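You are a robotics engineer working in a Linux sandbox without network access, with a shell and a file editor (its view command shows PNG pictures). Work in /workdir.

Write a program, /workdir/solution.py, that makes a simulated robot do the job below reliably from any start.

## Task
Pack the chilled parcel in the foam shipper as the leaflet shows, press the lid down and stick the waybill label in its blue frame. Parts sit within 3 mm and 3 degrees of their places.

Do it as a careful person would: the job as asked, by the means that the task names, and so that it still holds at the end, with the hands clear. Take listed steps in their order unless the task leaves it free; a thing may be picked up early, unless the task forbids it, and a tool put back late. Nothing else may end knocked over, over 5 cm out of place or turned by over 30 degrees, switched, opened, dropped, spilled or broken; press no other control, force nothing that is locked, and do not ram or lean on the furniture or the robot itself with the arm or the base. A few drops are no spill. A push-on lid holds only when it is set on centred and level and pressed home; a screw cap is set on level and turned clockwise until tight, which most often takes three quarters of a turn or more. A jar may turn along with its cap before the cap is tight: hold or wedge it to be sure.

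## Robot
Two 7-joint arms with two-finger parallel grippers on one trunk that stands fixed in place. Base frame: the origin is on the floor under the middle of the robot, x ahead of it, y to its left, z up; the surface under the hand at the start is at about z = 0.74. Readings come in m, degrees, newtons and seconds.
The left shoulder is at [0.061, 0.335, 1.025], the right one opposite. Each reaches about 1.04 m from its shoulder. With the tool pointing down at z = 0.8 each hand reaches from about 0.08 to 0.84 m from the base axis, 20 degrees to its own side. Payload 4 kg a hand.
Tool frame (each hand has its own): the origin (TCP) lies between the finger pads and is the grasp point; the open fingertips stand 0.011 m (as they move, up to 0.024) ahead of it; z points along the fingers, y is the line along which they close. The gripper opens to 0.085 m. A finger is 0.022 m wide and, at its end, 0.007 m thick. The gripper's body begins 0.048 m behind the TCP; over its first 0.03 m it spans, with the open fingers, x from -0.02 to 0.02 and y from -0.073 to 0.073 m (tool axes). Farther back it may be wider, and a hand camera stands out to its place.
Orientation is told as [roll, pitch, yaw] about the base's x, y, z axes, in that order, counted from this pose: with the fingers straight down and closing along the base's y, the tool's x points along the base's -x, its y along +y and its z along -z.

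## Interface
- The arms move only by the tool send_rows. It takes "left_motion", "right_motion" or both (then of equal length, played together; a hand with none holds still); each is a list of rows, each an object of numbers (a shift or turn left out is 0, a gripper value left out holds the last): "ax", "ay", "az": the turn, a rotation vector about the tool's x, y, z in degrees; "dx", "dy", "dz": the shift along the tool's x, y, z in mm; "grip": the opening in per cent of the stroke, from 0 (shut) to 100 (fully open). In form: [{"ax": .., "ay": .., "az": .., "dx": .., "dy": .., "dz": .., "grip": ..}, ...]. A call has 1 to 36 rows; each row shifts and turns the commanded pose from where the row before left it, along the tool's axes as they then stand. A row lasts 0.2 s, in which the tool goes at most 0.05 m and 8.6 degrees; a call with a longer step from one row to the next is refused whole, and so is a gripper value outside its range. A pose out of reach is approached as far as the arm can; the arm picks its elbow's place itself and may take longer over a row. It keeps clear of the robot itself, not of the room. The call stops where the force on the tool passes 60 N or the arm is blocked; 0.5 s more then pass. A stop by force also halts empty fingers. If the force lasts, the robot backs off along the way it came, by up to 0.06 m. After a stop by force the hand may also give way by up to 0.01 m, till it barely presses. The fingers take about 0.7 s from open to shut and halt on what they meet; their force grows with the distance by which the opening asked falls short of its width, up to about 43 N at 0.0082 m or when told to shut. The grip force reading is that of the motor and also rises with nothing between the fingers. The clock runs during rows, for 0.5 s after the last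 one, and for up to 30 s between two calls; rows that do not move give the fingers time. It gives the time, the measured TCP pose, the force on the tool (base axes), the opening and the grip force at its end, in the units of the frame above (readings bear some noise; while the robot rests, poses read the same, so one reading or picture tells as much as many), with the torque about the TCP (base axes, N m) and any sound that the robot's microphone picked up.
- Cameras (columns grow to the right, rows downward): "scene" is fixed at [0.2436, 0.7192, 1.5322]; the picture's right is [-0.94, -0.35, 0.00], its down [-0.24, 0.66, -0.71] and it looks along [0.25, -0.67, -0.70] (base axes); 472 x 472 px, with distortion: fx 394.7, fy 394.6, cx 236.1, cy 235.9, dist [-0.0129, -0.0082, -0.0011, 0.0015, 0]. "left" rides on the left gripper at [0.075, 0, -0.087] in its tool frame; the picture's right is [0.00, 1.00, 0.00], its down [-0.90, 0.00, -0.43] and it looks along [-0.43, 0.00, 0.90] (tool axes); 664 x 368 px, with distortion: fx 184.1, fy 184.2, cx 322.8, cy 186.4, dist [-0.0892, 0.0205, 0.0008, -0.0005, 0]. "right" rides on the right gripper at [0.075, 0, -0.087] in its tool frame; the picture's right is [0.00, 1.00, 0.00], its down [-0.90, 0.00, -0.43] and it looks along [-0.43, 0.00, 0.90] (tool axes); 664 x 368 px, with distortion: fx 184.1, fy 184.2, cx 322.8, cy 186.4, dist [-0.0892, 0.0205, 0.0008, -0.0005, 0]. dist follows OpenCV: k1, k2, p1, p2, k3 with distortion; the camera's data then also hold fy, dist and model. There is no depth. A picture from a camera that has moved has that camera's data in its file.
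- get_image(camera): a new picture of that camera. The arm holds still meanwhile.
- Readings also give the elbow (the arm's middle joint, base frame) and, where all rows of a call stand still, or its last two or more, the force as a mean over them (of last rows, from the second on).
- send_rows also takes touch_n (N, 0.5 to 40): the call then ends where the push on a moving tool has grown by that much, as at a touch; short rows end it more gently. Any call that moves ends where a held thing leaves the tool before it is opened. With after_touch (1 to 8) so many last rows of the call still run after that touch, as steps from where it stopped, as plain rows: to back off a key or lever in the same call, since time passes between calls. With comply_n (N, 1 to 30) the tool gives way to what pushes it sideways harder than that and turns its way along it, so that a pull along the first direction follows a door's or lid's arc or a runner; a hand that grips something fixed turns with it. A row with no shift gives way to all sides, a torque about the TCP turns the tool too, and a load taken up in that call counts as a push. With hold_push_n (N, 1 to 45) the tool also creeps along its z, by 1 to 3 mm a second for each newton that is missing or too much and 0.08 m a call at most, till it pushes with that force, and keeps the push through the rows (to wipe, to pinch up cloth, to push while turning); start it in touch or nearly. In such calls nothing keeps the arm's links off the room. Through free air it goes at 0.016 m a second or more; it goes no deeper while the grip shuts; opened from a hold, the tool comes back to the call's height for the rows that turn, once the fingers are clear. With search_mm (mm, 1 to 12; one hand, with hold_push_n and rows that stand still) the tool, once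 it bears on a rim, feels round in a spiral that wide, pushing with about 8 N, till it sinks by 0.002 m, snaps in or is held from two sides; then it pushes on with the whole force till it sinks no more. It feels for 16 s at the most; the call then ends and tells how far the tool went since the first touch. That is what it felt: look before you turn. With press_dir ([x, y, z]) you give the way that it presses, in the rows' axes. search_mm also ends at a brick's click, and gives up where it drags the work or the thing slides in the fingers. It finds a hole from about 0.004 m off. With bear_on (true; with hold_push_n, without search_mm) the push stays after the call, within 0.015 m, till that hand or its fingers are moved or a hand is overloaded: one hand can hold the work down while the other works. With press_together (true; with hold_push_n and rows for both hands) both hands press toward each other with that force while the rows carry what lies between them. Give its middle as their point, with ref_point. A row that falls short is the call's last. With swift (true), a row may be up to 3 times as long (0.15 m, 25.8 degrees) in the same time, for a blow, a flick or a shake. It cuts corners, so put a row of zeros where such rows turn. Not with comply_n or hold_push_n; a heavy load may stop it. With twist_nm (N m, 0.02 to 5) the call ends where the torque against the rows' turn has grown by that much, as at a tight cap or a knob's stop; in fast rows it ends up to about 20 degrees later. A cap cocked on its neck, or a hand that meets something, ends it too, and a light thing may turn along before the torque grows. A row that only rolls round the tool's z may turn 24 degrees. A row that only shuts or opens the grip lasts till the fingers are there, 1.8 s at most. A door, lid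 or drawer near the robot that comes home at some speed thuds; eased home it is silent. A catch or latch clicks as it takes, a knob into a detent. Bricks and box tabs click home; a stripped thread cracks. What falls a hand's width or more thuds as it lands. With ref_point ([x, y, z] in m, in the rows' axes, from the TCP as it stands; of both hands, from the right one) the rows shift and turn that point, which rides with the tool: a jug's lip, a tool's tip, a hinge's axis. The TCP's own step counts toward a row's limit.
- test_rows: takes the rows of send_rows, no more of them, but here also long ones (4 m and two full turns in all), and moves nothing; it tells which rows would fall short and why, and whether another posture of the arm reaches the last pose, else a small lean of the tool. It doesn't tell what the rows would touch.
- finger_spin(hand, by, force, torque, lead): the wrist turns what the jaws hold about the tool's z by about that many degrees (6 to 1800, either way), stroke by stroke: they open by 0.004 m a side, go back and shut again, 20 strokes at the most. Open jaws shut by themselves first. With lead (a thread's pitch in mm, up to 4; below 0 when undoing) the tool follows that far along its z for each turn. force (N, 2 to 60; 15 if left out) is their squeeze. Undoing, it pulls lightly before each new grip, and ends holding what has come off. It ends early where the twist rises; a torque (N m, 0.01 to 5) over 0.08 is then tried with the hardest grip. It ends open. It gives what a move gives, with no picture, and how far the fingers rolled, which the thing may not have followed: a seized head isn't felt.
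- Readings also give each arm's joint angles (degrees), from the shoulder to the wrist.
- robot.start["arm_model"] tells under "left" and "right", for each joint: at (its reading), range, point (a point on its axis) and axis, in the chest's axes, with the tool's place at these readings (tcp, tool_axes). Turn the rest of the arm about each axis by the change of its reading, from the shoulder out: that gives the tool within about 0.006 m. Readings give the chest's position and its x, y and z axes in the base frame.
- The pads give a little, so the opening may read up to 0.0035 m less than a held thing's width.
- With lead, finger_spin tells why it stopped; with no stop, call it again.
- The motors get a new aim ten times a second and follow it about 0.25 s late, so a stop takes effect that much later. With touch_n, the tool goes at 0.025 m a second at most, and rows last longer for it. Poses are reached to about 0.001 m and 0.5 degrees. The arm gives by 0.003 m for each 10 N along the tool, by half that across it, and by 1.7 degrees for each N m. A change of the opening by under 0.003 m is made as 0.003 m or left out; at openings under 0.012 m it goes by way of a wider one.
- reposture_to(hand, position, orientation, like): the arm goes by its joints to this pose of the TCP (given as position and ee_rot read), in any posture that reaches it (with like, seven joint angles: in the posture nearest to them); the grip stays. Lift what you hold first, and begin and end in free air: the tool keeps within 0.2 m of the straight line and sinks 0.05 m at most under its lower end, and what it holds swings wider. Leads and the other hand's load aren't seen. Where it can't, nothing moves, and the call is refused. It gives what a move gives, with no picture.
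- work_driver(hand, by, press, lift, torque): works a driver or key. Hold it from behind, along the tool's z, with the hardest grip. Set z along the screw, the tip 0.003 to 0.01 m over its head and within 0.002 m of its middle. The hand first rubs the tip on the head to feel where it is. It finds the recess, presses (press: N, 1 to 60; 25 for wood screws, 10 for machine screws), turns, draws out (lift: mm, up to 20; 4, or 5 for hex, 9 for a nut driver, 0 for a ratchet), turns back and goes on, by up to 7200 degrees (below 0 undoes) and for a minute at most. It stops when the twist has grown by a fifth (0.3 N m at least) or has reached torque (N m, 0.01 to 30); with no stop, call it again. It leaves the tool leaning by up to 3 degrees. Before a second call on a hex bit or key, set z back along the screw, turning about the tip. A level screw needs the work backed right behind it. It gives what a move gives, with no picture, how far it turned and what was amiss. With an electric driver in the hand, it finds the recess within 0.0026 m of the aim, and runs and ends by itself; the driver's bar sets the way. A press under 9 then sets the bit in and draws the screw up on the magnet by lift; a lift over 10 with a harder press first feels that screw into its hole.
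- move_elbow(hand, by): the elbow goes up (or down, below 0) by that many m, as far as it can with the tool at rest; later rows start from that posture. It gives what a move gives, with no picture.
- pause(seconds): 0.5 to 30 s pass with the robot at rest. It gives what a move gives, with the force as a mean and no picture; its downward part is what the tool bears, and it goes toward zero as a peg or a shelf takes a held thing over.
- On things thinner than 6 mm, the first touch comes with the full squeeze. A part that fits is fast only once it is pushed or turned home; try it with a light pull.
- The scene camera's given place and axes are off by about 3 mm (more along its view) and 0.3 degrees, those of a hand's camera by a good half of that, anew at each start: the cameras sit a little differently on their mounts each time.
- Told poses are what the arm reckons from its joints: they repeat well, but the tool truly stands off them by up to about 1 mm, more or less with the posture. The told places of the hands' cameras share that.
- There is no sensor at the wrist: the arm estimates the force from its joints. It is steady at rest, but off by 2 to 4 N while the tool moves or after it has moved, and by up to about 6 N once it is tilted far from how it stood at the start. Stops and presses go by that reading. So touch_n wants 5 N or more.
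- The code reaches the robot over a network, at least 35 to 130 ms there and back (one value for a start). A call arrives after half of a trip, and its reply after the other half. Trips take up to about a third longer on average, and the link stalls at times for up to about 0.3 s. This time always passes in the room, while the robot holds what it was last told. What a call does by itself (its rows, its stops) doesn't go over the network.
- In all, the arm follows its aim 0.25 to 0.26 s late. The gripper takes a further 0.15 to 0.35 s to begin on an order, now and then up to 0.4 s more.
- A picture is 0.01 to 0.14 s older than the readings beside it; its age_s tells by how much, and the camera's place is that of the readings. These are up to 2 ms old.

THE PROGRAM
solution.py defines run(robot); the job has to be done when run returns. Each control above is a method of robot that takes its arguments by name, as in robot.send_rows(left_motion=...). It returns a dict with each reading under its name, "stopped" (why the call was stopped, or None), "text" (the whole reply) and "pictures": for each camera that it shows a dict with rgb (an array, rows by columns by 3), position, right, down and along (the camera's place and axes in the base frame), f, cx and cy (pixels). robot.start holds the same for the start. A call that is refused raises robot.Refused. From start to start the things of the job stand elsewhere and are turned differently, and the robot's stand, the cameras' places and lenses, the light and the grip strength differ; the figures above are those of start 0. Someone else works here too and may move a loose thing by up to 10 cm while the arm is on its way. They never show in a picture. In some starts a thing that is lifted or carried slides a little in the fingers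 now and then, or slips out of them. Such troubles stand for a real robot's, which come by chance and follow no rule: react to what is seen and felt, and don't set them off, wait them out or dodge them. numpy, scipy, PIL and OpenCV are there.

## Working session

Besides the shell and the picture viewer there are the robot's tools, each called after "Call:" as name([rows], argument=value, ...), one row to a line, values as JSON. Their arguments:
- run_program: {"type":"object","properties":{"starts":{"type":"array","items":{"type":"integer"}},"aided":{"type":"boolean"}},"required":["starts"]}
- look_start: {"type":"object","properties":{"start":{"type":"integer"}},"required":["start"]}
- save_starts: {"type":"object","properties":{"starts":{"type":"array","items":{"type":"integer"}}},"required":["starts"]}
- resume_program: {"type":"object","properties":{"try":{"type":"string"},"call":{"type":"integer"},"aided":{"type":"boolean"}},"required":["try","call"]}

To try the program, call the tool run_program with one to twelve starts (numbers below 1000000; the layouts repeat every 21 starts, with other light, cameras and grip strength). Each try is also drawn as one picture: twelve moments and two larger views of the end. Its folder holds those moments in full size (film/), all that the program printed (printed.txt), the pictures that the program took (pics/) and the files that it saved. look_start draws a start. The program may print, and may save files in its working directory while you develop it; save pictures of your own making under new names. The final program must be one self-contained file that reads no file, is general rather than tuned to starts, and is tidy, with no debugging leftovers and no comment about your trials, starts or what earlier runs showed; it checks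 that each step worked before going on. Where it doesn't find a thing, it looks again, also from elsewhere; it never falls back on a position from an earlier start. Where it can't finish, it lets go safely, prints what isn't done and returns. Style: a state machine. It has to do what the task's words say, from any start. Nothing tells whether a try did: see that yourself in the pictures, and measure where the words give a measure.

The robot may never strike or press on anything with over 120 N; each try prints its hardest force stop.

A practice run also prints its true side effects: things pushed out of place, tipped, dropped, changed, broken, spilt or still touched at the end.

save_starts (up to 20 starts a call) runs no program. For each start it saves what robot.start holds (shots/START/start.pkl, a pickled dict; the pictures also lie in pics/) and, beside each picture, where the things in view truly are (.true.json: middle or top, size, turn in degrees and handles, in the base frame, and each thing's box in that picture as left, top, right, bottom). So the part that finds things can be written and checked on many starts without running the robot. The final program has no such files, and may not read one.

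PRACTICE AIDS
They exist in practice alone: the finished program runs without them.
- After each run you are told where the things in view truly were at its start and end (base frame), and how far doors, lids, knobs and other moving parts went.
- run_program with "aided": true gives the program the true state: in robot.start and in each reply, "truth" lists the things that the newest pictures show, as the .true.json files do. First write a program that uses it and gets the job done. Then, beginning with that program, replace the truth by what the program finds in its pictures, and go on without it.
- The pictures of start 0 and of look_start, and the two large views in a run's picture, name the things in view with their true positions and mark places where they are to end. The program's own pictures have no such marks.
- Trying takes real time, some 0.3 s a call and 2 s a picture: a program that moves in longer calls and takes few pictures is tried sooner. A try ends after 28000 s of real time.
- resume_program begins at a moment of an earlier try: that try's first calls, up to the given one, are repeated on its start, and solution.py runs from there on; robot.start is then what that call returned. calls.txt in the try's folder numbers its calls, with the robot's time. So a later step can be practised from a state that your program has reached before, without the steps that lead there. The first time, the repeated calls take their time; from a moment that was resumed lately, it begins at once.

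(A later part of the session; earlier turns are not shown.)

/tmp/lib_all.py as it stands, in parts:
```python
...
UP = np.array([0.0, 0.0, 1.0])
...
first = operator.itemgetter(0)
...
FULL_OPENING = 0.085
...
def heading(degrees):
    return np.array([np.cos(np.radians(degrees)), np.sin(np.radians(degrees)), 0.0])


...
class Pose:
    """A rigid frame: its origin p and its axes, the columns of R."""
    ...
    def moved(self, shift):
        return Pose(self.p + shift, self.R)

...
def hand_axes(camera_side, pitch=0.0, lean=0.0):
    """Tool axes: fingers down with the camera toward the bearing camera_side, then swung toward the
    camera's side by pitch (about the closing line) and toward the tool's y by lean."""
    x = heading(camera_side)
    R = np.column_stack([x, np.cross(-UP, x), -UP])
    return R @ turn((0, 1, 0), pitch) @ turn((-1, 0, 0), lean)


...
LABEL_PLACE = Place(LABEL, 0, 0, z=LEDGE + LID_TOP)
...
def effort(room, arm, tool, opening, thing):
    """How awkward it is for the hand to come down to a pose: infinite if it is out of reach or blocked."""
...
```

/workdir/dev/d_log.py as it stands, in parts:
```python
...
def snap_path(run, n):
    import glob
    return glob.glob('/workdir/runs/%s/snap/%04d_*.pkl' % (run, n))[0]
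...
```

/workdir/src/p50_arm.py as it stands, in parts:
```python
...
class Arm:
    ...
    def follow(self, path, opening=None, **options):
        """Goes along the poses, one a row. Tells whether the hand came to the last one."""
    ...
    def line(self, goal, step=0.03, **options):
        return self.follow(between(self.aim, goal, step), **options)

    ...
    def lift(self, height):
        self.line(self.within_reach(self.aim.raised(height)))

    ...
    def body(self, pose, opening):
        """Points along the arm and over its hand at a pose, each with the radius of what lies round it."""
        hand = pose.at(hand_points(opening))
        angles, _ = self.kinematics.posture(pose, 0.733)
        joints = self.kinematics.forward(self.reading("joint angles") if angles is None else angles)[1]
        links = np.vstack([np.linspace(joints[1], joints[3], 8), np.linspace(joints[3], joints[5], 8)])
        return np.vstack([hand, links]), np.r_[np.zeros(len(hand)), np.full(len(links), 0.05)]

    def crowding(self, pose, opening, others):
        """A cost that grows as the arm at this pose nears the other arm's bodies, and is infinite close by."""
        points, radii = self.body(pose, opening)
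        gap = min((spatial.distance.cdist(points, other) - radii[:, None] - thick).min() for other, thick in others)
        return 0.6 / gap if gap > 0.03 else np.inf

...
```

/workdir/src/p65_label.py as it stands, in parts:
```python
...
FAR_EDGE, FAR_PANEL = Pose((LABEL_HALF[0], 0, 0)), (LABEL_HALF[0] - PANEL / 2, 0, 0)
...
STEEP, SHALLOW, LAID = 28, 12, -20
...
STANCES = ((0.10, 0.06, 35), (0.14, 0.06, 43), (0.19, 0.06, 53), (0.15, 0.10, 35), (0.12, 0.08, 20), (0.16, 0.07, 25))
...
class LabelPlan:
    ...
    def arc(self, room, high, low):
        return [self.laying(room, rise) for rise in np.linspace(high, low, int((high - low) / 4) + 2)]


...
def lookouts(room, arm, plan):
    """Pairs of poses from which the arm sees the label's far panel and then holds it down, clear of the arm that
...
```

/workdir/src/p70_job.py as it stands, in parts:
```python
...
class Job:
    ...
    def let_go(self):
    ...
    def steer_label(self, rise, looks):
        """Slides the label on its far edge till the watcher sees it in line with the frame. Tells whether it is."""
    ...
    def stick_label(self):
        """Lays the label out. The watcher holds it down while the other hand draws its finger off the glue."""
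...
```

```bash
cd /workdir && cat src/p65_label.py src/p68_find.py
```

```text
# ---------------------------------------------------------------- handling the label

LABEL_BITE = 0.018                      # how far the fingers reach over the label's short edge
LABEL_OPENING = 0.028
LID_GIVE = 0.004                        # how far the soft lid is pushed in to hold the label down
PANEL = 2 * LABEL_HALF[0] / 3           # the label bends much like three stiff panels on springy hinges
FAR_EDGE, FAR_PANEL = Pose((LABEL_HALF[0], 0, 0)), (LABEL_HALF[0] - PANEL / 2, 0, 0)
# The far panel's rise in degrees while it is steered, while it is checked, and once the glue has taken.
STEEP, SHALLOW, LAID = 28, 12, -20
# How a hand may stand to watch the label: its distance, height and pitch.
STANCES = ((0.10, 0.06, 35), (0.14, 0.06, 43), (0.19, 0.06, 53), (0.15, 0.10, 35), (0.12, 0.08, 20), (0.16, 0.07, 25))


def label_hold(x, height, slope, flip, swing):
    """A hand that holds a sheet by its faces, in the axes of the label or its frame: the fingertips are at x and
    `height`, and the pads slope down along x. `flip` tells the camera's side; `swing` turns the pads in their plane."""
    axes = hand_axes(90 * flip, 0, flip * (90 - slope)) @ turn((0, 1, 0), swing)
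    return Pose(np.array([x, 0, height]) - tip_ahead(0) * axes[:, 2], axes)


class LabelPlan:
    """The label's move: the arm, its pinch on the feeder, and the end of the frame from which it is laid."""

    def __init__(self, arm, thing, flip, swing, pinch_slope, end, slope):
        self.arm, self.thing, self.flip, self.swing, self.slope = arm, thing, flip, swing, slope
        self.pinch = label_hold(LABEL_BITE - LABEL_HALF[0], 0, pinch_slope, flip, swing)
        self.end, self.hanging = Pose.flat(0, 0, LID_TOP, end), 44 + slope / 2
        self.shift, self.release, self.tries, self.pad = Pose(), 0.012, 0, None

    def pick(self):
        return self.thing.pose @ self.pinch

    def outline(self):
        """Where the label's far end may hang, in tool axes."""
        down = -label_hold(0, 0, self.slope, self.flip, self.swing).R[2]
        return (tip_ahead(0) + 3 * PANEL - LABEL_BITE) * np.array([UP, down])

    def frame(self, room):
        return room.one(LID).pose @ self.end

    def laying(self, room, rise):
        """The hand's pose while the label rests on its far edge and the far panel rises by this angle.
        Below 0 that panel lies flat, and the middle one comes down."""
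        lengths = np.array([PANEL - LABEL_BITE, PANEL, PANEL])
        slopes = np.radians([self.slope, (self.slope + 2 * rise) / 3 + 5, max(rise, 0)])
        x, height = LABEL_HALF[0] - lengths @ np.cos(slopes), lengths @ np.sin(slopes)
        return self.frame(room) @ self.shift @ label_hold(x, height, self.slope, self.flip, self.swing)

    def arc(self, room, high, low):
        return [self.laying(room, rise) for rise in np.linspace(high, low, int((high - low) / 4) + 2)]


def label_plan(room, arms):
    """The easiest way to take the label to its frame, or None."""
    label, best, least = room.one(LABEL), None, np.inf
    for arm, flip, swing in itertools.product(arms, SIDES, (0, 12, -12, 24, -24, 36, -36)):
        pinches, lays = [], []
        for slope in (15, 25, 35, 45):
            tool = LabelPlan(arm, label, flip, swing, slope, 0, 44).pick()
            cost = sum(effort(room, arm, tool.moved(-back * label.pose.R[:, 0]), LABEL_OPENING, label) for back in (0, 0.03))
            pinches.append((cost / 2 + (slope / 15) ** 2, slope))
        for end, slope in itertools.product((0, 180), range(44, 81, 6)):
            plan = LabelPlan(arm, label, flip, swing, 15, end, slope)
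            cost = sum(effort(room, arm, plan.laying(room, rise), plan.release, label) for rise in (plan.hanging, LAID))
            lays.append((cost / 2 + slope / 4, end, slope))
        cost = min(pinches)[0] + min(lays)[0] + abs(swing) / 2
        if cost < least:
            best, least = LabelPlan(arm, label, flip, swing, min(pinches)[1], *min(lays)[1:]), cost
    return best


def lookouts(room, arm, plan):
    """Pairs of poses from which the arm sees the label's far panel and then holds it down, clear of the arm that
    lays it, the best first."""
    def rated(pose, cost, opening, others):
        cost += effort(room, arm, pose, opening, None)
        return cost + (arm.crowding(pose, opening, others) if np.isfinite(cost) else 0), pose

    frame, options = plan.frame(room), []
    bodies = [plan.arm.body(pose, plan.release) for pose in plan.arc(room, plan.hanging + 20, LAID)[::-6] + [plan.arm.aim]]
    for side in range(75, 286, 15):
        spot = frame.at(FAR_EDGE.p + (0.005 * abs(heading(side)[1]) - 0.007, 0, 0.003))
        pads = [fingertips(spot, frame.R @ hand_axes(side, pitch)) for pitch in (15, 25, 35, 45)]
        cost, pad = min((rated(pad, 15 * pad.R[2, 0], 0.0, bodies[:1]) for pad in pads), key=first)
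        for distance, height, pitch in STANCES if np.isfinite(cost) else ():
            post = frame @ Pose(FAR_PANEL - distance * heading(side) + height * UP, hand_axes(side, pitch))
            options.append((*rated(post, cost / 2 + 50 * (distance + height) + abs(side - 180) / 30, FULL_OPENING, bodies), pad))
    return [(post, pad.raised(-0.003)) for cost, post, pad in sorted(options, key=first) if np.isfinite(cost)]


def sight_frame(view, last):
    """The pose of the blue frame, from its far end in this view; None if it isn't about where it was."""
    edges = [line.only(line.points[:, 0] > 0.03) for line in frame_lines(0.0, pitch=0.003)]
    fit = Fit(lambda eye: edges, last, [view], reaches=(7, 4, 2, 2))
    return fit.pose if fit.good() and apart(fit.pose, last) < 0.008 else None


def shows_paper(view, pose):
    """Tells whether this view shows paper where a label at this pose would lie."""
    points = pose.at([(x, y, 0) for x in np.linspace(-0.03, 0.05, 9) for y in np.linspace(-0.03, 0.03, 7)])
    seen = view.sees(points)
    return view.sample(view.plane("is paper"), view.project(points))[seen].sum() > 0.4 * seen.sum()


def ink(view, pose, half):
    """The print on a flat patch, one value a millimetre: how much darker it is than its paper."""
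    xs, ys = (np.arange(-round(1000 * h), round(1000 * h) + 1) / 1000 for h in half)
    uv = view.project(pose.at(np.stack(np.meshgrid(xs, ys, [0.0], indexing="ij"), -1)[:, :, 0]))
    light = cv2.GaussianBlur(view.sample(np.ascontiguousarray(view.rgb[..., 2]), uv), (0, 0), 1.0) + 1
    paper = cv2.morphologyEx(light, cv2.MORPH_CLOSE, np.ones((17, 17)))
    return (1 - light / paper) * cv2.erode(view.sample(view.clear, uv), np.ones((5, 5)))


class Print:
    """The print on the label's far panel, as a view shows it on the label at a known pose."""

    HALF = np.array([PANEL / 2, LABEL_HALF[1]]) - 0.002

    def __init__(self, view, pose):
        self.ink = ink(view, pose @ Pose(FAR_PANEL), self.HALF)

    def match(self, view, last, rise=0.0):
        """The pose that the label will take in the axes of the frame, which was last seen at `last`, if its far
        panel is let down from about this rise. None if the view doesn't show both."""
        frame = sight_frame(view, last)
        if not frame:
            return None

        def scores(x, y, yaw, rise, reach=0.0):
            panel = Pose.flat(x / 1000, y / 1000, 0, yaw) @ FAR_EDGE @ Pose(R=turn((0, 1, 0), rise)) @ Pose((-PANEL / 2, 0, 0))
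            return cv2.matchTemplate(ink(view, frame @ panel, self.HALF + (0, reach)), self.ink, cv2.TM_CCOEFF_NORMED)[0]

        grid = list(itertools.product(range(-27, 28, 3), range(-15, 16, 5)))
        rough = np.array([scores(x, 0, yaw, rise, 0.03) for x, yaw in grid])
        node, y = np.unravel_index(rough.argmax(), rough.shape)
        start = np.array([grid[node][0], y - 30, grid[node][1], rise])
        simplex = start + np.vstack([np.zeros(4), np.diag([1.5, 1, 2, 5])])
        best = optimize.minimize(lambda x: -scores(*x)[0], start, method="Nelder-Mead",
                                 options={"initial_simplex": simplex, "xatol": 0.05})
        return Pose.flat(*best.x[:2] / 1000, 0, best.x[2]) if best.fun < -0.7 else None


# ---------------------------------------------------------------- finding things

STOCK = {LID: 1, LABEL: 1, CHILLI: 4, HONEY: 2, BRICK: 4}
DIVIDERS = (LONG_DIVIDER, SHORT_DIVIDER)
BENCH = (0.22, 0.96, -0.68, 0.60)
CROWDED = 0.35                          # the share of its edges that a part still shows among its like


def around(pose, radius):
    return pose.p[0] - radius, pose.p[0] + radius, pose.p[1] - radius, pose.p[1] + radius


def racked(rack, views):
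    """Fits of the dividers that stand in a rack at this pose."""
    fits = [(kind, Fit(kind.shape, rack @ Pose((0, slot, RACK_TOP)), views, reaches=(4, 2, 2)))
            for kind, slot in zip((LONG_DIVIDER, SHORT_DIVIDER, SHORT_DIVIDER), RACK_SLOTS)]
    return [(kind, fit) for kind, fit in fits if fit.good(0.3)]


def find_rack(views):
    """The pose of the divider rack, or None."""
    poses = [Fit(RACK.shape, pose, views, reaches=(8, 4, 2, 2)).pose for pose, score in RACK.spot(views, BENCH, 4) if score > 0.55]
    poses = [pose if pose.R[0, 1] < 0 else pose @ Pose.flat(0, 0, 0, 180) for pose in poses]
    return max(poses, key=lambda pose: sum(fit.share for _, fit in racked(pose, views)), default=None)


def spot_shipper(views):
    """The rough pose of the open shipper, which the lid resembles, or None."""
    lids = [fit.pose for fit in LID.find(views, BENCH) if fit.good(0.5)]
    spots = [pose for pose, score in SHIPPER.spot(views, BENCH, 3)
             if score > 0.35 and not any(apart(pose, lid) < 0.08 for lid in lids)]
    return spots[0] if spots else None


def sight_shipper(room, views, guesses=()):
    """Notes where these views show the shipper, or its lid once that is on: about where it was, or near
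    one of the guesses. Tells whether they show it."""
    shipper, lid = room.one(SHIPPER), room.at(LID_PLACE)
    top, fits = lid or shipper, []
    for guess in [top.pose] + [top.likeliest(guess) for guess in guesses]:
        contents = [(guess @ top.pose.inv() @ thing.pose).at(thing.kind.corners) for thing in room.things if thing.place and not lid]
        fits.append(Fit(top.kind.shape, guess, [view.without(contents) for view in views], reaches=(7, 4, 2, 2)))
    fit = max(fits, key=lambda fit: fit.share * fit.good())
    if fit.good(0.72):
        room.move(shipper, fit.pose @ top.pose.inv() @ shipper.pose)
    return fit.good(0.72)


def find_lid(views, last):
    """The pose of the lid, which may lie tilted on other things, near its last pose; or None."""
    guesses = [last] + [pose for base in (0, 0.03, LEDGE, 0.075) for pose, _ in LID.spot(views, around(last, 0.16), 1, TABLE + base)]
    fits = [Fit(LID.shape, pose @ Pose(R=turn((1, 0, 0), lean)), views, 2 * ANYHOW, reaches=(14, 10, 7, 4, 2, 2))
            for pose in guesses for lean in (0, 12, -12)]
    fit = max(fits, key=lambda fit: fit.share * fit.good())
    return fit.pose if fit.good(0.6) else None


def locate(room, thing, views, radius=0.14):
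    """Notes where these views show a loose thing and its like nearby. Tells whether they show the thing."""
    kind = thing.kind
    if kind in DIVIDERS or room.in_shipper(thing.pose):
        fit = Fit(kind.top_shape, thing.pose, views, reaches=(6, 3, 2))
        if fit.good(CROWDED):
            room.move(thing, fit.pose)
        if fit.good(CROWDED) or kind in DIVIDERS:
            return fit.good(CROWDED)
    loose = room.loose(kind)
    fits = [fit for fit in kind.find(views, around(thing.pose, radius), len(loose) + 1, [thing.pose])
            if fit.good() and not room.in_shipper(fit.pose)]
    for other, fit in sorted(itertools.product(loose, fits), key=lambda pair: apart(pair[0].pose, pair[1].pose)):
        if other in loose and fit in fits and apart(other.pose, fit.pose) < (1.5 * radius if other is thing else 0.02):
            room.move(other, fit.pose)
            loose.remove(other)
            fits.remove(fit)
    return thing not in loose


def stands_packed(thing, view):
    """Tells whether this view shows a packed part in its place."""
    fit = Fit(thing.kind.top_shape, thing.pose, [view], reaches=(6, 3, 2))
    return fit.good(CROWDED) and apart(fit.pose, thing.pose) < 0.004
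```

```bash
cd /workdir && cat src/p70_job.py
```

```text
# ---------------------------------------------------------------- the job

MOST_SETBACKS, MOST_SURVEYS = 20, 5
# A part that doesn't go in is tried a little aside, in the shipper's axes.
NUDGES = 0.0015 * np.array([(0, 0, 0), (0, 0, 0), (1, 0, 0), (-1, 0, 0), (0, 1, 0), (0, -1, 0)])


class Job:
    """A state machine: each state is a method that does one step, checks it and gives the next state.
    A step that fails raises a Setback, which leads to the state `recover`."""

    def __init__(self, robot):
        self.link, self.room = Link(robot), Room()
        self.arms = [Arm(self.link, hand) for hand in HANDS]
        self.views, self.pressed = {}, set()
        self.plan = self.print = None
        self.setbacks = self.surveys = 0

    def run(self, state=None):
        state = state or self.survey
        while state:
            try:
                state = state()
            except Setback as setback:
                print(f"{state.__name__}: {setback}")
                self.setbacks += 1
                state = self.recover if self.setbacks <= MOST_SETBACKS else self.finish

    def free_arms(self):
        return [arm for arm in self.arms if not arm.load]

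    def use(self, arm):
        """Makes this arm the working one, and puts the other out of the way."""
        self.arms.sort(key=lambda other: other is not arm)
        self.arms[1].retire(self.room)
        return arm

    def look_round(self, spot):
        """Two views of a spot from above, with a free arm."""
        arm, views = self.use(self.free_arms()[0]), []
        ahead = bearing(spot - arm.kinematics.shoulder)
        for side in sorted((ahead - 45, ahead + 45), key=lambda side: -heading(side) @ arm.aim.R[:, 0]):
            pose = Pose(spot - 0.12 * heading(side), hand_axes(side, 20)).at_height(1.0)
            arm.travel(arm.within_reach(pose), self.room)
            views.append(arm.look())
        return views

    def look_down(self, spot, spin=0):
        """A close view of a spot from above, with a free arm."""
        arm = self.use(self.free_arms()[0])
        axes = hand_axes(bearing(arm.aim.R[:, 0]) + spin)
        arm.travel(arm.within_reach(Pose(spot - 0.03 * axes[:, 0], axes).at_height(spot[2] + 0.15)), self.room)
        return arm.look()

    def find_shipper(self):
        """Looks for the open shipper round its last place."""
        last = self.room.one(SHIPPER).pose
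        views = self.look_round(last.p)
        if not sight_shipper(self.room, views, [pose for pose, _ in SHIPPER.spot(views, around(last, 0.16), 4)]):
            raise Setback("the shipper isn't in sight")

    # ---- taking stock

    def survey(self):
        """Each arm looks over its half of the bench, each time from a little elsewhere."""
        shift = np.array([(0, 0), (-0.09, 0.07), (0.04, -0.07)][self.surveys % 3])
        self.surveys += 1
        for arm in sorted(self.free_arms(), key=lambda arm: -abs(arm.pose.p[1])):
            if arm in self.views:
                continue
            self.use(arm)
            out, views = arm.kinematics.outward, []
            for x, y, side in ((0.56, 0.42, -90), (0.56, 0.18, -90), (0.58, 0.04, 0)):
                pose = Pose((x + shift[0], out * (y + shift[1]), 1.03), hand_axes(out * side))
                arm.travel(arm.within_reach(pose), self.room)
                views.append(arm.look())
            if not arm.calibrated:
                self.calibrate(arm, views)
            self.views[arm] = views
        return self.take_stock

    def calibrate(self, arm, views):
        """Takes the camera's colour cast from the table, and its mount error from close looks at the shipper."""
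        gain = (TABLE_COLOUR / np.median(np.vstack([view.table_colours() for view in views]), 0)).astype(np.float32)
        arm.gain = arm.gain * gain
        for view in views:
            view.rgb *= gain
        pose = spot_shipper(views)
        if not pose:
            raise Setback("the shipper isn't in sight")
        for side, height in ((-60, 0.92), (10, 0.90), (100, 0.88)):
            axes = hand_axes(-arm.kinematics.outward * side)
            arm.travel(arm.within_reach(Pose(pose.p - 0.025 * axes[:, 0], axes).at_height(height)), self.room)
            views.append(arm.look())
        mount, pose = calibrate(views, SHIPPER.shape, pose, arm.mount)
        fits = [Fit(SHIPPER.shape, pose, [view], ON_LEVEL / 100, reaches=(2,)) for view in views]
        if any(fit.seen > 100 and fit.share < 0.5 for fit in fits) or not all(fit.good() for fit in fits[-3:]):
            raise Setback("the shipper's pictures don't agree")
        arm.mount, arm.calibrated = mount, True
        self.room.things = [Thing(SHIPPER, pose)]

    def take_stock(self):
        """Notes all things that aren't packed yet."""
        room, views, self.views = self.room, sum(self.views.values(), []), {}
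        if not room.one(RACK):
            rack = find_rack(views)
            if not rack:
                raise Setback("the divider rack isn't in sight")
            room.furnish(rack, views)
        held = [arm.load.thing for arm in self.arms if arm.load]
        room.things = [thing for thing in room.things if thing.place or thing.kind in (SHIPPER, RACK) or thing in held]
        rack = room.one(RACK).pose
        room.things += [Thing(kind, fit.pose) for kind, fit in racked(rack, views)]
        area = (*BENCH[:2], rack.p[1] - 0.52, rack.p[1] + 0.58)
        for kind, count in STOCK.items():
            fits = [fit for fit in kind.find(views, area, count + 1) if not room.in_shipper(fit.pose)]
            room.things += [Thing(kind, fit.pose) for fit in fits[:count - len(room.all(kind))]]
        for label in room.loose(LABEL):
            room.dispenser = label.pose = label.pose if label.pose.R[0, 0] > 0 else label.pose @ Pose.flat(0, 0, 0, 180)
        return self.choose

    def look_again(self):
        return self.survey if self.surveys < MOST_SURVEYS else self.finish

    def choose(self):
        """Picks the next step of the leaflet."""
        room, self.plan = self.room, None
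        if not all(map(room.at, PACKING)):
            return self.plan_move
        if LID not in self.pressed:
            return self.press_lid
        if room.at(LABEL_PLACE):
            return self.inspect_label if LABEL in self.pressed else self.press_label
        self.plan = next((arm.load for arm in self.arms if arm.load), None)
        if self.plan:
            return self.post_watcher
        return self.sight_label if room.one(LABEL) else self.look_again

    # ---- packing

    def plan_move(self):
        room, shipper, arms = self.room, self.room.one(SHIPPER).pose, self.free_arms()
        place = next(place for place in PACKING if not room.at(place))
        loose, target = sorted(room.loose(place.kind), key=lambda thing: apart(thing.pose, shipper)), shipper @ place.pose
        plans = itertools.chain((best_plan(room, arms, thing, GRASPS[thing.kind], target, place) for thing in loose),
                                (staging_plan(room, arms, thing, target) for thing in loose))
        self.plan = next(filter(None, plans), None)
        return self.approach if self.plan else self.look_again

    def approach(self):
        plan, arm = self.plan, self.use(self.plan.arm)
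        planned = plan.thing.pose
        arm.travel(arm.within_reach(plan.pick().raised(plan.grasp.depth + 0.018)), self.room, plan.grasp.opening)
        if not locate(self.room, plan.thing, [arm.look()]):
            raise Setback(f"the {plan.thing.kind.name} isn't where it was")
        if apart(planned, plan.thing.pose) > 0.008 or planned.angle_to(plan.thing.pose) > 8:
            return self.choose
        return self.take

    def take(self):
        plan, arm = self.plan, self.plan.arm
        pick = plan.pick()
        arm.go(pick.raised(plan.grasp.depth + 0.005))
        if not arm.line(pick, 0.005, touch_n=10):
            raise Setback("the fingers met something")
        arm.settle(pick)
        arm.grip(0)
        if plan.thing.kind is LID:
            arm.follow([arm.aim])
        if not plan.is_held():
            arm.grip(plan.grasp.opening)
            raise Setback(f"the fingers missed the {plan.thing.kind.name}")
        arm.load = plan
        if not plan.grasp.tipped.tilt:
            plan.note_hold(arm.pose)
        arm.line(arm.aim.moved((plan.thing.pose @ plan.grasp.tipped).R[:, 2] * 0.02), 0.007)
        return self.carry

    def carry(self):
        """Brings the thing over the shipper, and looks at both."""
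        plan, arm, room = self.plan, self.use(self.plan.arm), self.room
        kind = plan.thing.kind
        above = plan.put(room).raised(room.highest(plan.thing) + HEADROOM - plan.target(room).p[2])
        if kind is LID:
            above = above.moved(0.14 * above.R[:, 1] * np.sign(above.R[:, 1] @ (plan.pick().p - above.p) or 1))
        if plan.is_held():
            arm.travel(arm.within_reach(above), room)
        if not plan.is_held():
            raise Setback(f"the {kind.name} has slipped out")
        view = arm.look()
        if kind not in DIVIDERS:
            plan.note_slide(view, plan.held_kind().shape)
        view.hide(arm.pose.at(plan.outline()))
        if plan.place.packed and not sight_shipper(room, [view]):
            return self.seek_shipper
        return self.set_lid if plan.place is LID_PLACE else self.insert

    def seek_shipper(self):
        self.find_shipper()
        return self.carry

    def line_up(self, entry):
        """Brings the held thing over its place and down to the entry. Gives by how much the aim must lead."""
        arm = self.plan.arm
        if apart(arm.aim, entry) > 0.004 or arm.aim.angle_to(entry) > 2:
            arm.go(arm.within_reach(entry.at_height(max(arm.aim.p[2], entry.p[2] + 0.015))))
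        if not arm.line(entry, 0.005, touch_n=8):
            raise Setback(f"the {self.plan.thing.kind.name} met something above its place")
        return arm.settle(entry).p - entry.p

    def insert(self):
        """Lowers the thing till it touches, which must be where it stands on the floor."""
        plan, arm, room = self.plan, self.plan.arm, self.room
        axes = room.one(SHIPPER).pose.R
        put, bias = plan.put(room).moved(axes @ NUDGES[plan.tries % len(NUDGES)]), axes @ plan.place.bias
        rim = TABLE + LIP - plan.target(room).p[2] if plan.place.packed else 0.0
        put = put.moved(self.line_up(put.moved(bias).raised(rim + 0.005)))
        corners = [arm.aim]
        if plan.place.packed:
            corners += [put.moved(bias).raised(rim - 0.006), put.raised(rim - 0.012), put.raised(0.006)]
        path = [pose for a, b in zip(corners, corners[1:]) for pose in between(a, b, 0.004)]
        arm.follow(path + between(corners[-1], put.raised(-0.01), 0.002), touch_n=8)
        if not plan.is_held() or abs(arm.pose.p[2] - plan.put(room).p[2]) > 0.005:
            raise Setback(f"the {plan.thing.kind.name} doesn't go in")
        return self.let_go

    def set_lid(self):
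        """A squeezed lid is too narrow for the shipper: it is set on the bottles' caps and sinks as it is let go."""
        plan, arm = self.plan, self.plan.arm
        put, end = plan.put(self.room), plan.target(self.room).R[:, 0] * np.sign(plan.grasp.tool.p[0])
        put = put.moved(-0.0007 * end)
        put = put.moved(self.line_up(put.raised(CAPS - LEDGE + 0.008)))
        arm.line(put.raised(CAPS - LEDGE + 0.001 if plan.held_kind() is SQUEEZED_LID else 0.0), 0.003, touch_n=8)
        return self.let_go

    def let_go(self):
        plan, arm, room = self.plan, self.plan.arm, self.room
        plan.thing.pose, plan.thing.place = plan.target(room), plan.place if plan.place.packed else None
        arm.let_go()
        clear = arm.aim.raised(plan.grasp.depth + 0.008)
        above = arm.within_reach(clear.at_height(room.highest() + 0.06))
        arm.follow(between(arm.aim, clear, 0.012) + between(clear, above, 0.03))
        arm.grip(FULL_OPENING)
        if not plan.place.packed:
            return self.choose
        return self.inspect_lid if plan.place is LID_PLACE else self.inspect

    def inspect(self):
        """Checks that the part stands in its place; in doubt, from other sides."""
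        thing, left_at, view = self.plan.thing, self.plan.thing.pose, self.plan.arm.look()
        if sight_shipper(self.room, [view]) and stands_packed(thing, view):
            return self.choose
        self.find_shipper()
        if any(stands_packed(thing, self.look_down(thing.pose.p, spin)) for spin in (0, -90)):
            return self.choose
        thing.pose, thing.place = left_at, None
        raise Setback(f"the {thing.kind.name} isn't in its place")

    # ---- the lid

    def inspect_lid(self):
        """Checks that the lid lies level and flush on the shipper. If not, it counts as loose where it lies."""
        room, lid, self.plan = self.room, self.room.one(LID), None
        fit = Fit(LID.shape, lid.pose, [self.look_down(lid.pose.p)], ANYHOW, reaches=(8, 4, 2, 2))
        pose = fit.pose if fit.good(0.7) else find_lid(self.look_round(lid.pose.p), lid.pose)
        if pose and np.abs(pose.at(slab(SHIPPER_HALF, 0, 0))[:, 2] - TABLE - LEDGE).max() < 0.004:
            flush = Pose.flat(*pose.p[:2], TABLE, pose.yaw)
            room.move(room.one(SHIPPER), flush)
            room.move(lid, flush.raised(LEDGE))
            lid.place = LID_PLACE
            return self.choose
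        lid.place = None
        self.pressed.discard(LID)
        if pose:
            room.move(lid, pose)
        else:
            room.things.remove(lid)
        raise Setback("the lid isn't seated")

    def press(self, spots, forces):
        arm, pads = easiest_press(self.room, self.free_arms(), spots)
        if not arm:
            raise Setback("the lid can't be reached")
        self.use(arm).press(pads, forces, self.room)

    def press_lid(self):
        self.press(self.room.one(LID).pose.at([(x, 0, LID_TOP) for x in (0, 0.06, -0.06)]), (35, 18, 18))
        self.pressed.add(LID)
        return self.inspect_lid

    # ---- the label

    def sight_label(self):
        """Finds the label on its feeder and learns its print."""
        room, label = self.room, self.room.one(LABEL)
        arm = self.use(min(self.arms, key=lambda arm: np.linalg.norm(arm.kinematics.shoulder - label.pose.p)))
        arm.travel(arm.within_reach(label.pose @ Pose((-0.09, 0, 0.06), hand_axes(0, 30))), room)
        view, last = arm.look(), label.pose
        if not locate(room, label, [view]):
            room.things.remove(label)
            raise Setback("the label isn't on its feeder")
        room.dispenser = label.pose
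        if apart(label.pose, last) > 0.015:
            return self.sight_label
        self.print, self.plan = Print(view, label.pose), label_plan(room, self.arms)
        if not self.plan:
            raise Setback("the label can't be reached")
        return self.pinch_label

    def pinch_label(self):
        """Takes the label by the end that stands out from the feeder."""
        plan, arm, room = self.plan, self.use(self.plan.arm), self.room
        pinch = plan.pick()
        before = pinch.moved(-0.03 * plan.thing.pose.R[:, 0])
        arm.travel(before, room, LABEL_OPENING)
        came = arm.line(pinch, 0.006, touch_n=10)
        if came:
            arm.settle(pinch)
            arm.grip(0)
        if not came or arm.width > 0.008:
            arm.grip(LABEL_OPENING)
            arm.line(before, 0.006)
            raise Setback("the fingers met the feeder")
        arm.line(pinch.raised(0.03), 0.005)
        arm.line(arm.within_reach(before.raised(0.19)), 0.015)
        if shows_paper(arm.look(), plan.thing.pose):
            raise Setback("the label stayed on its feeder")
        arm.load = plan
        return self.post_watcher

    def post_watcher(self):
        """The free hand takes up a post from which it sees the frame, and checks that the lid is where it was."""
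        plan, room, watcher = self.plan, self.room, self.free_arms()[0]
        for post, plan.pad in lookouts(room, watcher, plan)[2 * plan.tries:][:10]:
            path = watcher.way(post, room)
            if path and watcher.follow(path, FULL_OPENING):
                break
        else:
            raise Setback("there is no post from which to watch the label")
        if not sight_frame(watcher.look(), plan.frame(room)):
            raise Setback("the lid isn't where it was")
        return self.lay_label

    def steer_label(self, rise, looks):
        """Slides the label on its far edge till the watcher sees it in line with the frame. Tells whether it is."""
        plan, arm, room, watcher = self.plan, self.plan.arm, self.room, self.free_arms()[0]
        for _ in range(looks):
            view = watcher.look()
            view.hide_hand(arm.pose, arm.width)
            off = self.print.match(view, plan.frame(room), max(rise, 0))
            if not off or np.linalg.norm(off.p) < 0.001 and abs(off.yaw) < 1:
                return bool(off)
            plan.shift = off.inv() @ plan.shift
            arm.line(plan.laying(room, rise), 0.003)
        return False

    def lay_label(self):
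        """Sets the hanging label down on its far edge, where the glue doesn't take yet, and steers it into place."""
        plan, arm, room = self.plan, self.plan.arm, self.room
        arc = plan.arc(room, plan.hanging, STEEP)
        arm.travel(arc[0].raised(0.03), room)
        if not arm.follow(between(arm.aim, arc[0], 0.01) + arc[1:]) or not self.steer_label(STEEP, 6):
            plan.shift = Pose()
            raise Setback("the label isn't seen in line with its frame")
        return self.stick_label

    def stick_label(self):
        """Lays the label out. The watcher holds it down while the other hand draws its finger off the glue."""
        plan, arm, room, watcher = self.plan, self.plan.arm, self.room, self.free_arms()[0]
        arm.follow(plan.arc(room, STEEP, SHALLOW))
        self.steer_label(SHALLOW, 4)
        arm.follow(plan.arc(room, SHALLOW, LAID))
        plan.thing.pose, plan.thing.place = plan.frame(room), LABEL_PLACE
        watcher.line(plan.pad.raised(0.03), opening=0)
        watcher.line(plan.pad.raised(-LID_GIVE), 0.005)
        arm.line(arm.aim.raised(-LID_GIVE - 0.002), 0.002)
        arm.let_go()
        arm.line(arm.aim.moved(-0.04 * arm.aim.R[:, 2]), 0.004)
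        arm.lift(0.06)
        watcher.line(plan.pad.raised(0.03), 0.004)
        return self.choose

    def press_label(self):
        spots = [(x, y, 0) for x in (0.026, 0.052, 0, -0.026, -0.052) for y in (0, 0.034, -0.034)]
        self.press(self.room.one(LABEL).pose.at(spots), itertools.repeat(12))
        self.pressed.add(LABEL)
        return self.inspect_lid

    def inspect_label(self):
        """Checks that the label lies in its frame. One that is stuck amiss can only be told of."""
        label = self.room.one(LABEL)
        off = self.print.match(self.look_down(self.room.one(LID).pose.p), label.pose)
        if not off or np.linalg.norm(off.p) > 0.003 or abs(off.yaw) > 3:
            label.place = None
        return self.finish

    # ---- when a step has failed

    def recover(self):
        """Takes the hands up, and goes on with what is still held or looks for what isn't."""
        plan, room = self.plan, self.room
        for arm in self.arms:
            arm.line(arm.within_reach(arm.aloft(arm.aim, room)), 0.012)
        if not all(arm.calibrated for arm in self.arms) or not room.one(RACK):
            return self.survey
        if plan:
            plan.tries += 1
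        if room.at(LID_PLACE):
            return self.inspect_lid
        if not plan or plan.thing.place:
            return self.choose
        return self.retry if plan.arm.load else self.seek

    def retry(self):
        plan, thing = self.plan, self.plan.thing
        if not plan.is_held():
            below = (plan.arm.pose @ plan.in_hand).at_height(thing.pose.p[2])
            if apart(below, plan.target(self.room)) < 0.01:
                return self.let_go
            plan.arm.load = None
            if apart(below, thing.pose) > 0.01:
                thing.pose = Pose.flat(*below.p, below.yaw)
            return self.seek
        if thing.kind in DIVIDERS and plan.tries % 3 == 1:
            return self.show_divider
        if plan.tries > len(NUDGES):
            plan.turn_back()
        return self.carry

    def show_divider(self):
        """Shows the held divider to the other hand's camera, as its own sees it only edge on."""
        plan, arm, room, watcher = self.plan, self.use(self.plan.arm), self.room, self.free_arms()[0]
        options = []
        for x, side, quarter in itertools.product((0.48, 0.55, 0.62), (60, 75, 90, 105), (90, -90)):
            spot, side = np.array([x, 0, 0.89]), -side * watcher.kinematics.outward
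            shown = Pose.flat(*spot, side + quarter) @ plan.in_hand.inv()
            post = Pose(spot - 0.17 * heading(side) + 0.04 * UP, hand_axes(side, 60))
            options.append((effort(room, arm, shown, 0.0, plan.thing) + effort(room, watcher, post, FULL_OPENING, None), shown, post))
        _, shown, post = min(options, key=first)
        arm.travel(shown, room)
        watcher.travel(post, room)
        view = watcher.look()
        view.hide_hand(arm.pose, arm.width)
        plan.note_slide(view, plan.thing.kind.outline)
        return self.carry

    def seek(self):
        """Looks for a thing that was moved or has fallen."""
        thing = self.plan.thing
        if thing.kind is LID:
            return self.inspect_lid
        if not locate(self.room, thing, self.look_round(thing.pose.p), 0.2):
            self.room.things.remove(thing)
        return self.choose

    def finish(self):
        """Puts back what is still held, takes the hands away and tells what isn't done."""
        room = self.room
        for arm in self.arms:
            with contextlib.suppress(Setback):
                if arm.load:
                    back = arm.load.pick()
                    arm.travel(back.raised(0.04), room)
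                    arm.line(back, 0.004, touch_n=8)
                    arm.let_go()
                arm.retire(room)
        undone = [f"a {place.kind.name} isn't in its place" for place in PACKING + [LABEL_PLACE] if not room.at(place)]
        undone += [f"the {kind.name} isn't pressed down" for kind in (LID, LABEL) if kind not in self.pressed]
        print("Not done: " + "; ".join(undone) if undone else "The parcel is packed, shut and labelled.")


def run(robot):
    Job(robot).run()
```

```bash
cd /workdir && cat mk.sh dev/d_log.py dev/x24.py lg.sh; cat dev/off.py; ls dev | head -100; ls | head -100
```

```text
#!/bin/bash
# development build: mk.sh [extra files]
cd /workdir; cat src/p*.py dev/d_log.py "$@" > solution.py; python3 -m py_compile solution.py


# ================= development wrapper (not part of the final program) =================
import pickle, time, traceback, os, sys
_LOG = open('log.txt', 'w', buffering=1)
def dlog(*a): print(*a, file=_LOG)
NAMES = {SHIPPER: 'foam shipper', LID: 'foam lid', LABEL: 'waybill label', CHILLI: 'chilli sauce bottle', HONEY: 'honey bottle',
         BRICK: 'ice brick', LONG_DIVIDER: 'long divider', SHORT_DIVIDER: 'short divider'}
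def print(*a, **k):
    import builtins
    if k or not str(a[0]).split(':')[0].islower(): builtins.print(*[str(x)[:150] if not k else x for x in a], **k)
def r1(v, k=1000): return np.round(np.array(v) * k, 1).tolist()
class Spy:
    def __init__(s, robot, n0=0):
        s._r, s.Refused, s.start, s.n, s.truth, s.pics, s.state, s.job = robot, robot.Refused, robot.start, n0, robot.start.get('truth'), [], '', None
        s.first = {}; s.end = Pose()
    def __getattr__(s, name):
        f = getattr(s._r, name)
        def call(**kw):
            r = f(**kw); s.n += 1
            if name == 'get_image':
                s.truth = r.get('truth')
                s.pics.append((s.state, kw['camera'], r['pictures'][kw['camera']], {k: v for k, v in s.job.link.readings.items() if k not in ('pictures', 'truth', 'arm_model')}, s.truth, s.n))
                with open('pics.pkl', 'ab') as fh: pickle.dump(s.pics.pop(), fh)
                s.report(kw['camera'])
            elif name == 'test_rows':
                if 'fall short' in r['text']: dlog('  #%d test' % s.n, r['text'][:230])
            else:
                h = kw.get('hand') or ('left' if 'left_motion' in kw else 'right')
                if h + '_position' in r:
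                    extra = [l for l in r['text'].split('\n') if l and not any(l.startswith(k) for k in ('clock', 'left_', 'right_', 'chest', 'left joints', 'right joints'))]
                    dlog('  #%d t%.1f %s %s n%d' % (s.n, r['clock'], name[:5], h[0], len(kw.get(h + '_motion', []))), r[h + '_position'], 'F', r[h + '_contact_force'], 'w', r[h + '_gripper_width'], r[h + '_grasp_force'],
                         'q', np.round(r[h + '_joint angles']).astype(int).tolist(), ' '.join(extra)[:200])
            return r
        return call
    def true(s, thing, near):
        T = [t for t in s.truth or [] if t['name'] == NAMES.get(thing.kind)]
        return min(T, key=lambda t: np.linalg.norm(np.array(t['centre']) - near), default=None)
    def report(s, cam):
        job = s.job; plan = job.plan
        msg = '  #%d pic %s' % (s.n, cam)
        lab = isinstance(plan, LabelPlan)
        if lab: s.end = plan.end; plan = None
        if s.truth and not plan and job.room.one(LID):
            T = {t['name']: t for t in s.truth}; a, b = T.get('waybill label'), T.get('foam lid')
            if a and b:
                fr = (job.room.one(LID).pose @ s.end).R
                msg += ' | label-lid %s yaw %.1f tilt %s z %s lid tilt %s' % (r1((np.array(a['centre']) - b['centre']) @ fr), wrap(a['yaw'] + 90 - b['yaw'], 180), a['tilt'], a['foot_top_z'], b['tilt'])
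            if b: msg += ' | lid true-believed %s' % r1(np.array(b['centre']) - job.room.one(LID).pose.at([0, 0, 0.037]))
        if s.truth and s.state in ('recover', 'seek'): tr(s, NAMES.get(plan.thing.kind) if plan else '')
        if s.truth and plan:
            th = plan.thing; held = bool(plan.arm.load)
            pose = plan.arm.pose @ plan.in_hand if held else th.pose
            mid = pose.at([0, 0, th.kind.height / 2]); t = s.true(th, mid)
            if t:
                frame = plan.arm.pose.R if held else job.room.one(SHIPPER).pose.R if th.place else np.eye(3)
                yaw = wrap(t['yaw'] + (90 if th.kind in (BRICK, LABEL) else 0) - pose.yaw, 180) if th.kind.period else 0
                msg += ' | true-believed %s %s yaw %.1f tilt %s' % ('tool' if held else 'box' if th.place else 'base', r1((np.array(t['centre']) - mid) @ frame), yaw, t['tilt'])
            sh = job.room.one(SHIPPER); t = s.true(sh, sh.pose.p)
            if t: msg += ' | shipper %s %.1f' % (r1((np.array(t['centre']) - sh.pose.p)[:2]), wrap(t['yaw'] - sh.pose.yaw, 180))
        dlog(msg)
_fit_init = Fit.__init__
def _fit(self, shape, guess, *a, **k):
    _fit_init(self, shape, guess, *a, **k)
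    fr = sys._getframe(1)
    if fr.f_code.co_name == '<genexpr>': fr = sys._getframe(2)
    caller = fr.f_code.co_name
    if caller not in ('find', '<listcomp>', 'racked', 'find_rack', 'find_lid') and not (caller == 'note_slide' and self.share < 0.45):
        R = fr.f_locals['tool'].R if caller == 'note_slide' else np.eye(3)
        if caller == 'note_slide': guess = fr.f_locals['held']
        dlog('     fit[%s] share %.2f n%d shift %s turn %.1f' % (caller, self.share, self.seen, r1((self.pose.p - guess.p) @ R), self.pose.angle_to(guess)))
Fit.__init__ = _fit
_match = Print.match
_minimize = optimize.minimize
class optimize:
    @staticmethod
    def minimize(*a, **k):
        r = _minimize(*a, **k); dlog('     match', np.round(r.x, 1).tolist(), round(float(-r.fun), 2)); return r
def _m(self, *a, **k):
    return _match(self, *a, **k)
Print.match = _m
KIND_LIST = [SHIPPER, LID, LABEL, RACK, CHILLI, HONEY, BRICK, LONG_DIVIDER, SHORT_DIVIDER]
class Pk(pickle.Pickler):
    def persistent_id(s, o):
        if isinstance(o, Kind): return ('kind', o.name)
        if isinstance(o, Place) and o in PACKING: return ('place', PACKING.index(o))
        if o is LABEL_PLACE: return ('labelplace', 0)
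        if isinstance(o, View): return ('none', 0)
        if isinstance(o, Link): return ('link', 0)
        if type(o).__name__ in ('Pose', 'Thing', 'Room', 'Arm', 'Kinematics', 'Plan', 'Grasp', 'Place') and False: return None
class Un(pickle.Unpickler):
    def persistent_load(s, p): return [k for k in KIND_LIST if k.name == p[1]][0] if p[0] == 'kind' else PACKING[p[1]] if p[0] == 'place' else LABEL_PLACE if p[0] == 'labelplace' else None if p[0] == 'none' else s.link
    def find_class(s, m, n): return globals()[n] if n in globals() and isinstance(globals()[n], type) else super().find_class(m, n)
def snapshot(job, state, n):
    import types
    mod = sys.modules.setdefault(Pose.__module__, types.ModuleType(Pose.__module__))
    for k, v in globals().items():
        if isinstance(v, type) and v.__module__ == Pose.__module__: setattr(mod, k, v)
    os.makedirs('snap', exist_ok=True)
    with open('snap/%04d_%s.pkl' % (n, state), 'wb') as f:
        Pk(f).dump({k: v for k, v in job.__dict__.items() if not callable(v)})
RESUME = None; STOP_AT = None; HOOK = None
def run(robot):
    spy = Spy(robot)
    if RESUME:
        spy.n = int(os.path.basename(RESUME[0]).split('_')[0])
        job = Job.__new__(Job); link = Link(spy); u = Un(open(RESUME[0], 'rb')); u.link = link
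        job.__dict__.update(dict(views={}, print=None, pressed=set(), surveys=1)); job.__dict__.update(u.load()); job.link = link
        if job.__dict__.get('lid_pressed'): job.pressed.add(LID)
        for a in job.arms: a.calibrated = True; a.__dict__.setdefault('load', None)
        if not hasattr(job.room, 'furniture'):
            rack = job.room.one(RACK).pose
            job.room.furniture = [(Pose(), [TABLE_TOP, TRUNK]), (rack @ LEAFLET_FOOT, [LEAFLET]), (rack, NEXT_STATIONS + [BACK_WALL])]
    else:
        job = Job(spy)
    spy.job = job
    def traced(name):
        f = getattr(Job, name)
        def state():
            spy.state = name; t0 = time.process_time()
            p = job.plan
            dlog('== %s #%d t%.1f %s' % (name, spy.n, job.link.readings.get('clock', 0), ('%s %s pitch %d lean %d depth %d cost %.0f' % (p.thing.kind.name, p.arm.hand, np.degrees(np.arcsin(p.grasp.tool.R[2, 0])), p.grasp.tipped.tilt, p.grasp.depth * 1000, p.cost)) if p and name == 'approach' else ''))
            if name == 'let_go': dlog('     LETGO', r1((p.arm.pose.p - p.put(job.room).p) @ job.room.one(SHIPPER).pose.R))
            if name in SNAP_STATES: snapshot(job, name, spy.n)
            if STOP_AT and STOP_AT(job, name): return None
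            try:
                return f(job)
            except Setback as e:
                dlog('!! setback', e); raise
        state.__name__ = name
        return state
    for name in STATE_NAMES:
        if hasattr(Job, name): setattr(job, name, traced(name))
    try:
        if HOOK: HOOK(job, spy)
        else: job.run(getattr(job, RESUME[1])) if RESUME else job.run()
    except Exception:
        dlog(traceback.format_exc()); print(traceback.format_exc()[-600:])
    dlog('== end t%.1f' % job.link.readings.get('clock', 0))
STATE_NAMES = 'survey take_stock seek choose approach take carry insert set_lid let_go inspect inspect_lid press_lid recover retry show_divider seek_shipper sight_label pinch_label post_watcher lay_label stick_label press_label inspect_label finish'.split()
SNAP_STATES = 'choose recover seek pinch_label post_watcher lay_label stick_label show_divider'.split()
def tr(spy, *names):
    for t in spy.truth or []:
        if t['name'] in names: dlog('     truth', t['name'], t['centre'], 'yaw', t['yaw'], 'tilt', t['tilt'], t['foot_top_z'], t['size'])
def snap_path(run, n):
    import glob
    return glob.glob('/workdir/runs/%s/snap/%04d_*.pkl' % (run, n))[0]
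def relink(job, spy):
    job.link = Link(spy)
    for a in job.arms: a.link = job.link
RESUME = (snap_path('045_start43', 331), 'post_watcher')
STOP_AT = lambda job, name: name == 'press_label'
def _stick(self):
    plan, arm, room, watcher = self.plan, self.plan.arm, self.room, self.free_arms()[0]
    arm.follow(plan.arc(room, STEEP, SHALLOW))
    self.steer_label(SHALLOW, 4)
    arm.follow(plan.arc(room, SHALLOW, LAID))
    plan.thing.pose, plan.thing.place = plan.frame(room), LABEL_PLACE
    watcher.look()
    arm.let_go()
    watcher.look()
    for k in range(5):
        arm.line(arm.aim.moved(-0.005 * plan.frame(room).R[:, 0]), 0.003)
        watcher.look()
    arm.line(arm.aim.moved(-0.02 * arm.aim.R[:, 2]), 0.005)
    watcher.look()
    arm.lift(0.06)
    self.print.match(watcher.look(), plan.frame(room))
    return self.choose
Job.stick_label = _stick
#!/bin/bash
# lg.sh run [from [to]] : compact log
f=$(ls -d /workdir/runs/$1*|head -1)/log.txt
sed 's/ q \[[^]]*\]//; s/ \[0.273, 0.156, 0.0[0-9]*\]//; s/; the commanded pose.*//' $f | cut -c1-${W:-170} | sed -n "${2:-1},${3:-\$}p"
import glob,pickle,time,sys,os,json
_src=''.join(open(f).read() for f in sorted(glob.glob('/workdir/src/p*.py')))
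open('/tmp/lib_all.py','w').write(_src)
sys.path.insert(0,'/tmp')
from lib_all import *
np.set_printoptions(precision=4,suppress=True,linewidth=160)
DOWN=np.diag([-1.0,1.0,-1.0])
def tool(rd,h): return Pose(rd[h+'_position'],Rotation.from_euler('xyz',rd[h+'_ee_rot'],degrees=True).as_matrix()@DOWN)
def mkview(l,mount=None,gain=1.0):
    v=View(l[2],mount,gain)
    if l[1]!='scene': v.hide_fingers(tool(l[3],l[1]),l[3][l[1]+'_gripper_width'])
    return v
def gain_of(ls):
    c=np.vstack([mkview(l).table_colours() for l in ls])
    return TABLE_COLOUR/np.median(c,0)
def tpose(t):
    yaw=t['yaw']+(90 if t['name'] in('ice brick','waybill label') else 0)
    return Pose.flat(t['centre'][0],t['centre'][1],t['foot_top_z'][0],yaw)
def start_truth(s):
    out=[]
    for c in ('scene','left','right'):
        for t in json.load(open(f'/workdir/shots/{s%21}/pics/000_{c}.true.json'))['things']:
            if not any(o['name']==t['name'] and o['centre']==t['centre'] for o in out): out.append(t)
    return out
def overlay(v,items,sc=2):
    im=cv2.resize(np.clip(v.rgb,0,255).astype(np.uint8)[...,::-1].copy(),None,fx=sc,fy=sc,interpolation=cv2.INTER_CUBIC)
    m=cv2.resize(v.clear,None,fx=sc,fy=sc,interpolation=cv2.INTER_NEAREST)<0.5
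    im[m]=(im[m]*0.7+np.array([0,60,0])).astype(np.uint8)
    for shape,pose in items:
        for e in shape(pose.local(v.camera.p)):
            if len(e.points):
                for u in v.project(pose.at(e.points)):
                    cv2.circle(im,(int((u[0]+.5)*sc),int((u[1]+.5)*sc)),1,(255,0,255),-1)
    return im
KINDS={'foam shipper':SHIPPER,'foam lid':LID,'waybill label':LABEL,'chilli sauce bottle':CHILLI,'honey bottle':HONEY,'ice brick':BRICK}
def load_pics(run):
    run=glob.glob('/workdir/runs/'+run+'*')[0] if not run.startswith('/') else run
    out={}
    with open(run+'/pics.pkl','rb') as f:
        while True:
            try: l=pickle.load(f); out[l[5]]=l
            except EOFError: break
    return out
class Un(pickle.Unpickler):
    def persistent_load(s,p): return [k for k in (SHIPPER,LID,LABEL,RACK,CHILLI,HONEY,BRICK,LONG_DIVIDER,SHORT_DIVIDER) if k.name==p[1]][0] if p[0]=='kind' else PACKING[p[1]] if p[0]=='place' else LABEL_PLACE if p[0]=='labelplace' else None
    def find_class(s,m,n): return globals()[n] if n in globals() and isinstance(globals()[n],type) else super().find_class(m,n)
def load_snap(run,n=10**9):
    run=glob.glob('/workdir/runs/'+run+'*')[0] if not run.startswith('/') else run
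    fs=[f for f in sorted(glob.glob(run+'/snap/*.pkl'))]
    f=([f for f in fs if int(os.path.basename(f)[:4])<=n] or fs[:1])[-1]
    return Un(open(f,'rb')).load()
def runview(run,n,P=None):
    P=P or load_pics(run); l=P[n]; S=load_snap(run,n)
    a=[a for a in S['arms'] if a.hand==l[1]]
    return (mkview(l,a[0].mount,a[0].gain) if a else mkview(l)),l,S
crop.py
d_arm.py
d_log.py
d_model.py
e1.py
e2.py
e3.py
e4.py
e5.py
ev2.py
ev3.py
ev4.py
ev5.py
lidscale.py
meas1.py
off.py
pull.py
r1.py
show.py
stat1.py
t1.py
t10.py
t11.py
t12.py
t13.py
t14.py
t15.py
t16.py
t17.py
t18.py
t19.py
t2.py
t20.py
t21.py
t22.py
t23.py
t24.py
t25.py
t26.py
t3.py
t4.py
t5.py
t6.py
t7.py
t8.py
t9.py
x1.py
x10.py
x11.py
x12.py
x13.py
x14.py
x15.py
x16.py
x17.py
x18.py
x19.py
x2.py
x20.py
x21.py
x22.py
x23.py
x24.py
x3.py
x4.py
x5.py
x6.py
x7.py
x8.py
x9.py
xlib.py
xlib2.py
__pycache__
cam.py
dev
ev.py
kin0.py
last.sh
lay.py
lg.sh
mk.sh
mont.py
pics
runs
rv.py
shots
solution.py
src
src_v1
start0
v
```

```bash
cd /workdir && cp -r src src_v2 && python3 - <<'E'
import re
p='src/p65_label.py'; s=open(p).read()
s=s.replace("LID_GIVE = 0.004                        # how far the soft lid is pushed in to hold the label down\n","")
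s=s.replace("self.shift, self.release, self.tries, self.pad = Pose(), 0.012, 0, None","self.shift, self.release, self.tries = Pose(), 0.012, 0")
a=s.index("def lookouts"); b=s.index("def sight_frame")
s=s[:a]+'''def lookouts(room, arm, plan):
    """Poses from which the arm sees the label's far panel, clear of the arm that lays it, the best first."""
    frame, options = plan.frame(room), []
    bodies = [plan.arm.body(pose, plan.release) for pose in plan.arc(room, plan.hanging + 20, LAID)[::-6] + [plan.arm.aim]]
    for side, (distance, height, pitch) in itertools.product(range(75, 286, 15), STANCES):
        post = frame @ Pose(FAR_PANEL - distance * heading(side) + height * UP, hand_axes(side, pitch))
        cost = 50 * (distance + height) + abs(side - 180) / 30 + effort(room, arm, post, FULL_OPENING, None)
        if np.isfinite(cost):
            options.append((cost + arm.crowding(post, FULL_OPENING, bodies), post))
    return [post for cost, post in sorted(options, key=first) if np.isfinite(cost)]


'''+s[b:]
open(p,'w').write(s)
p='src/p70_job.py'; s=open(p).read()
s=s.replace("for post, plan.pad in lookouts(","for post in lookouts(")
a=s.index("    def stick_label"); b=s.index("    def press_label")
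s=s[:a]+'''    def stick_label(self):
        """Lays the label out, and draws the lower finger level from under its end, so as not to lift it."""
        plan, arm, room = self.plan, self.plan.arm, self.room
        arm.follow(plan.arc(room, STEEP, SHALLOW))
        self.steer_label(SHALLOW, 4)
        arm.follow(plan.arc(room, SHALLOW, LAID))
        plan.thing.pose, plan.thing.place = plan.frame(room), LABEL_PLACE
        arm.let_go()
        arm.line(arm.aim.moved(-0.026 * plan.frame(room).R[:, 0]), 0.0015)
        arm.line(arm.aim.moved(-0.02 * arm.aim.R[:, 2]), 0.005)
        arm.lift(0.06)
        return self.choose

'''+s[b:]
open(p,'w').write(s)
E
cat > dev/x25.py <<'E'
RESUME = (snap_path('045_start53', 316), 'post_watcher')
E
./mk.sh dev/x25.py
```

```text
(no output)
```

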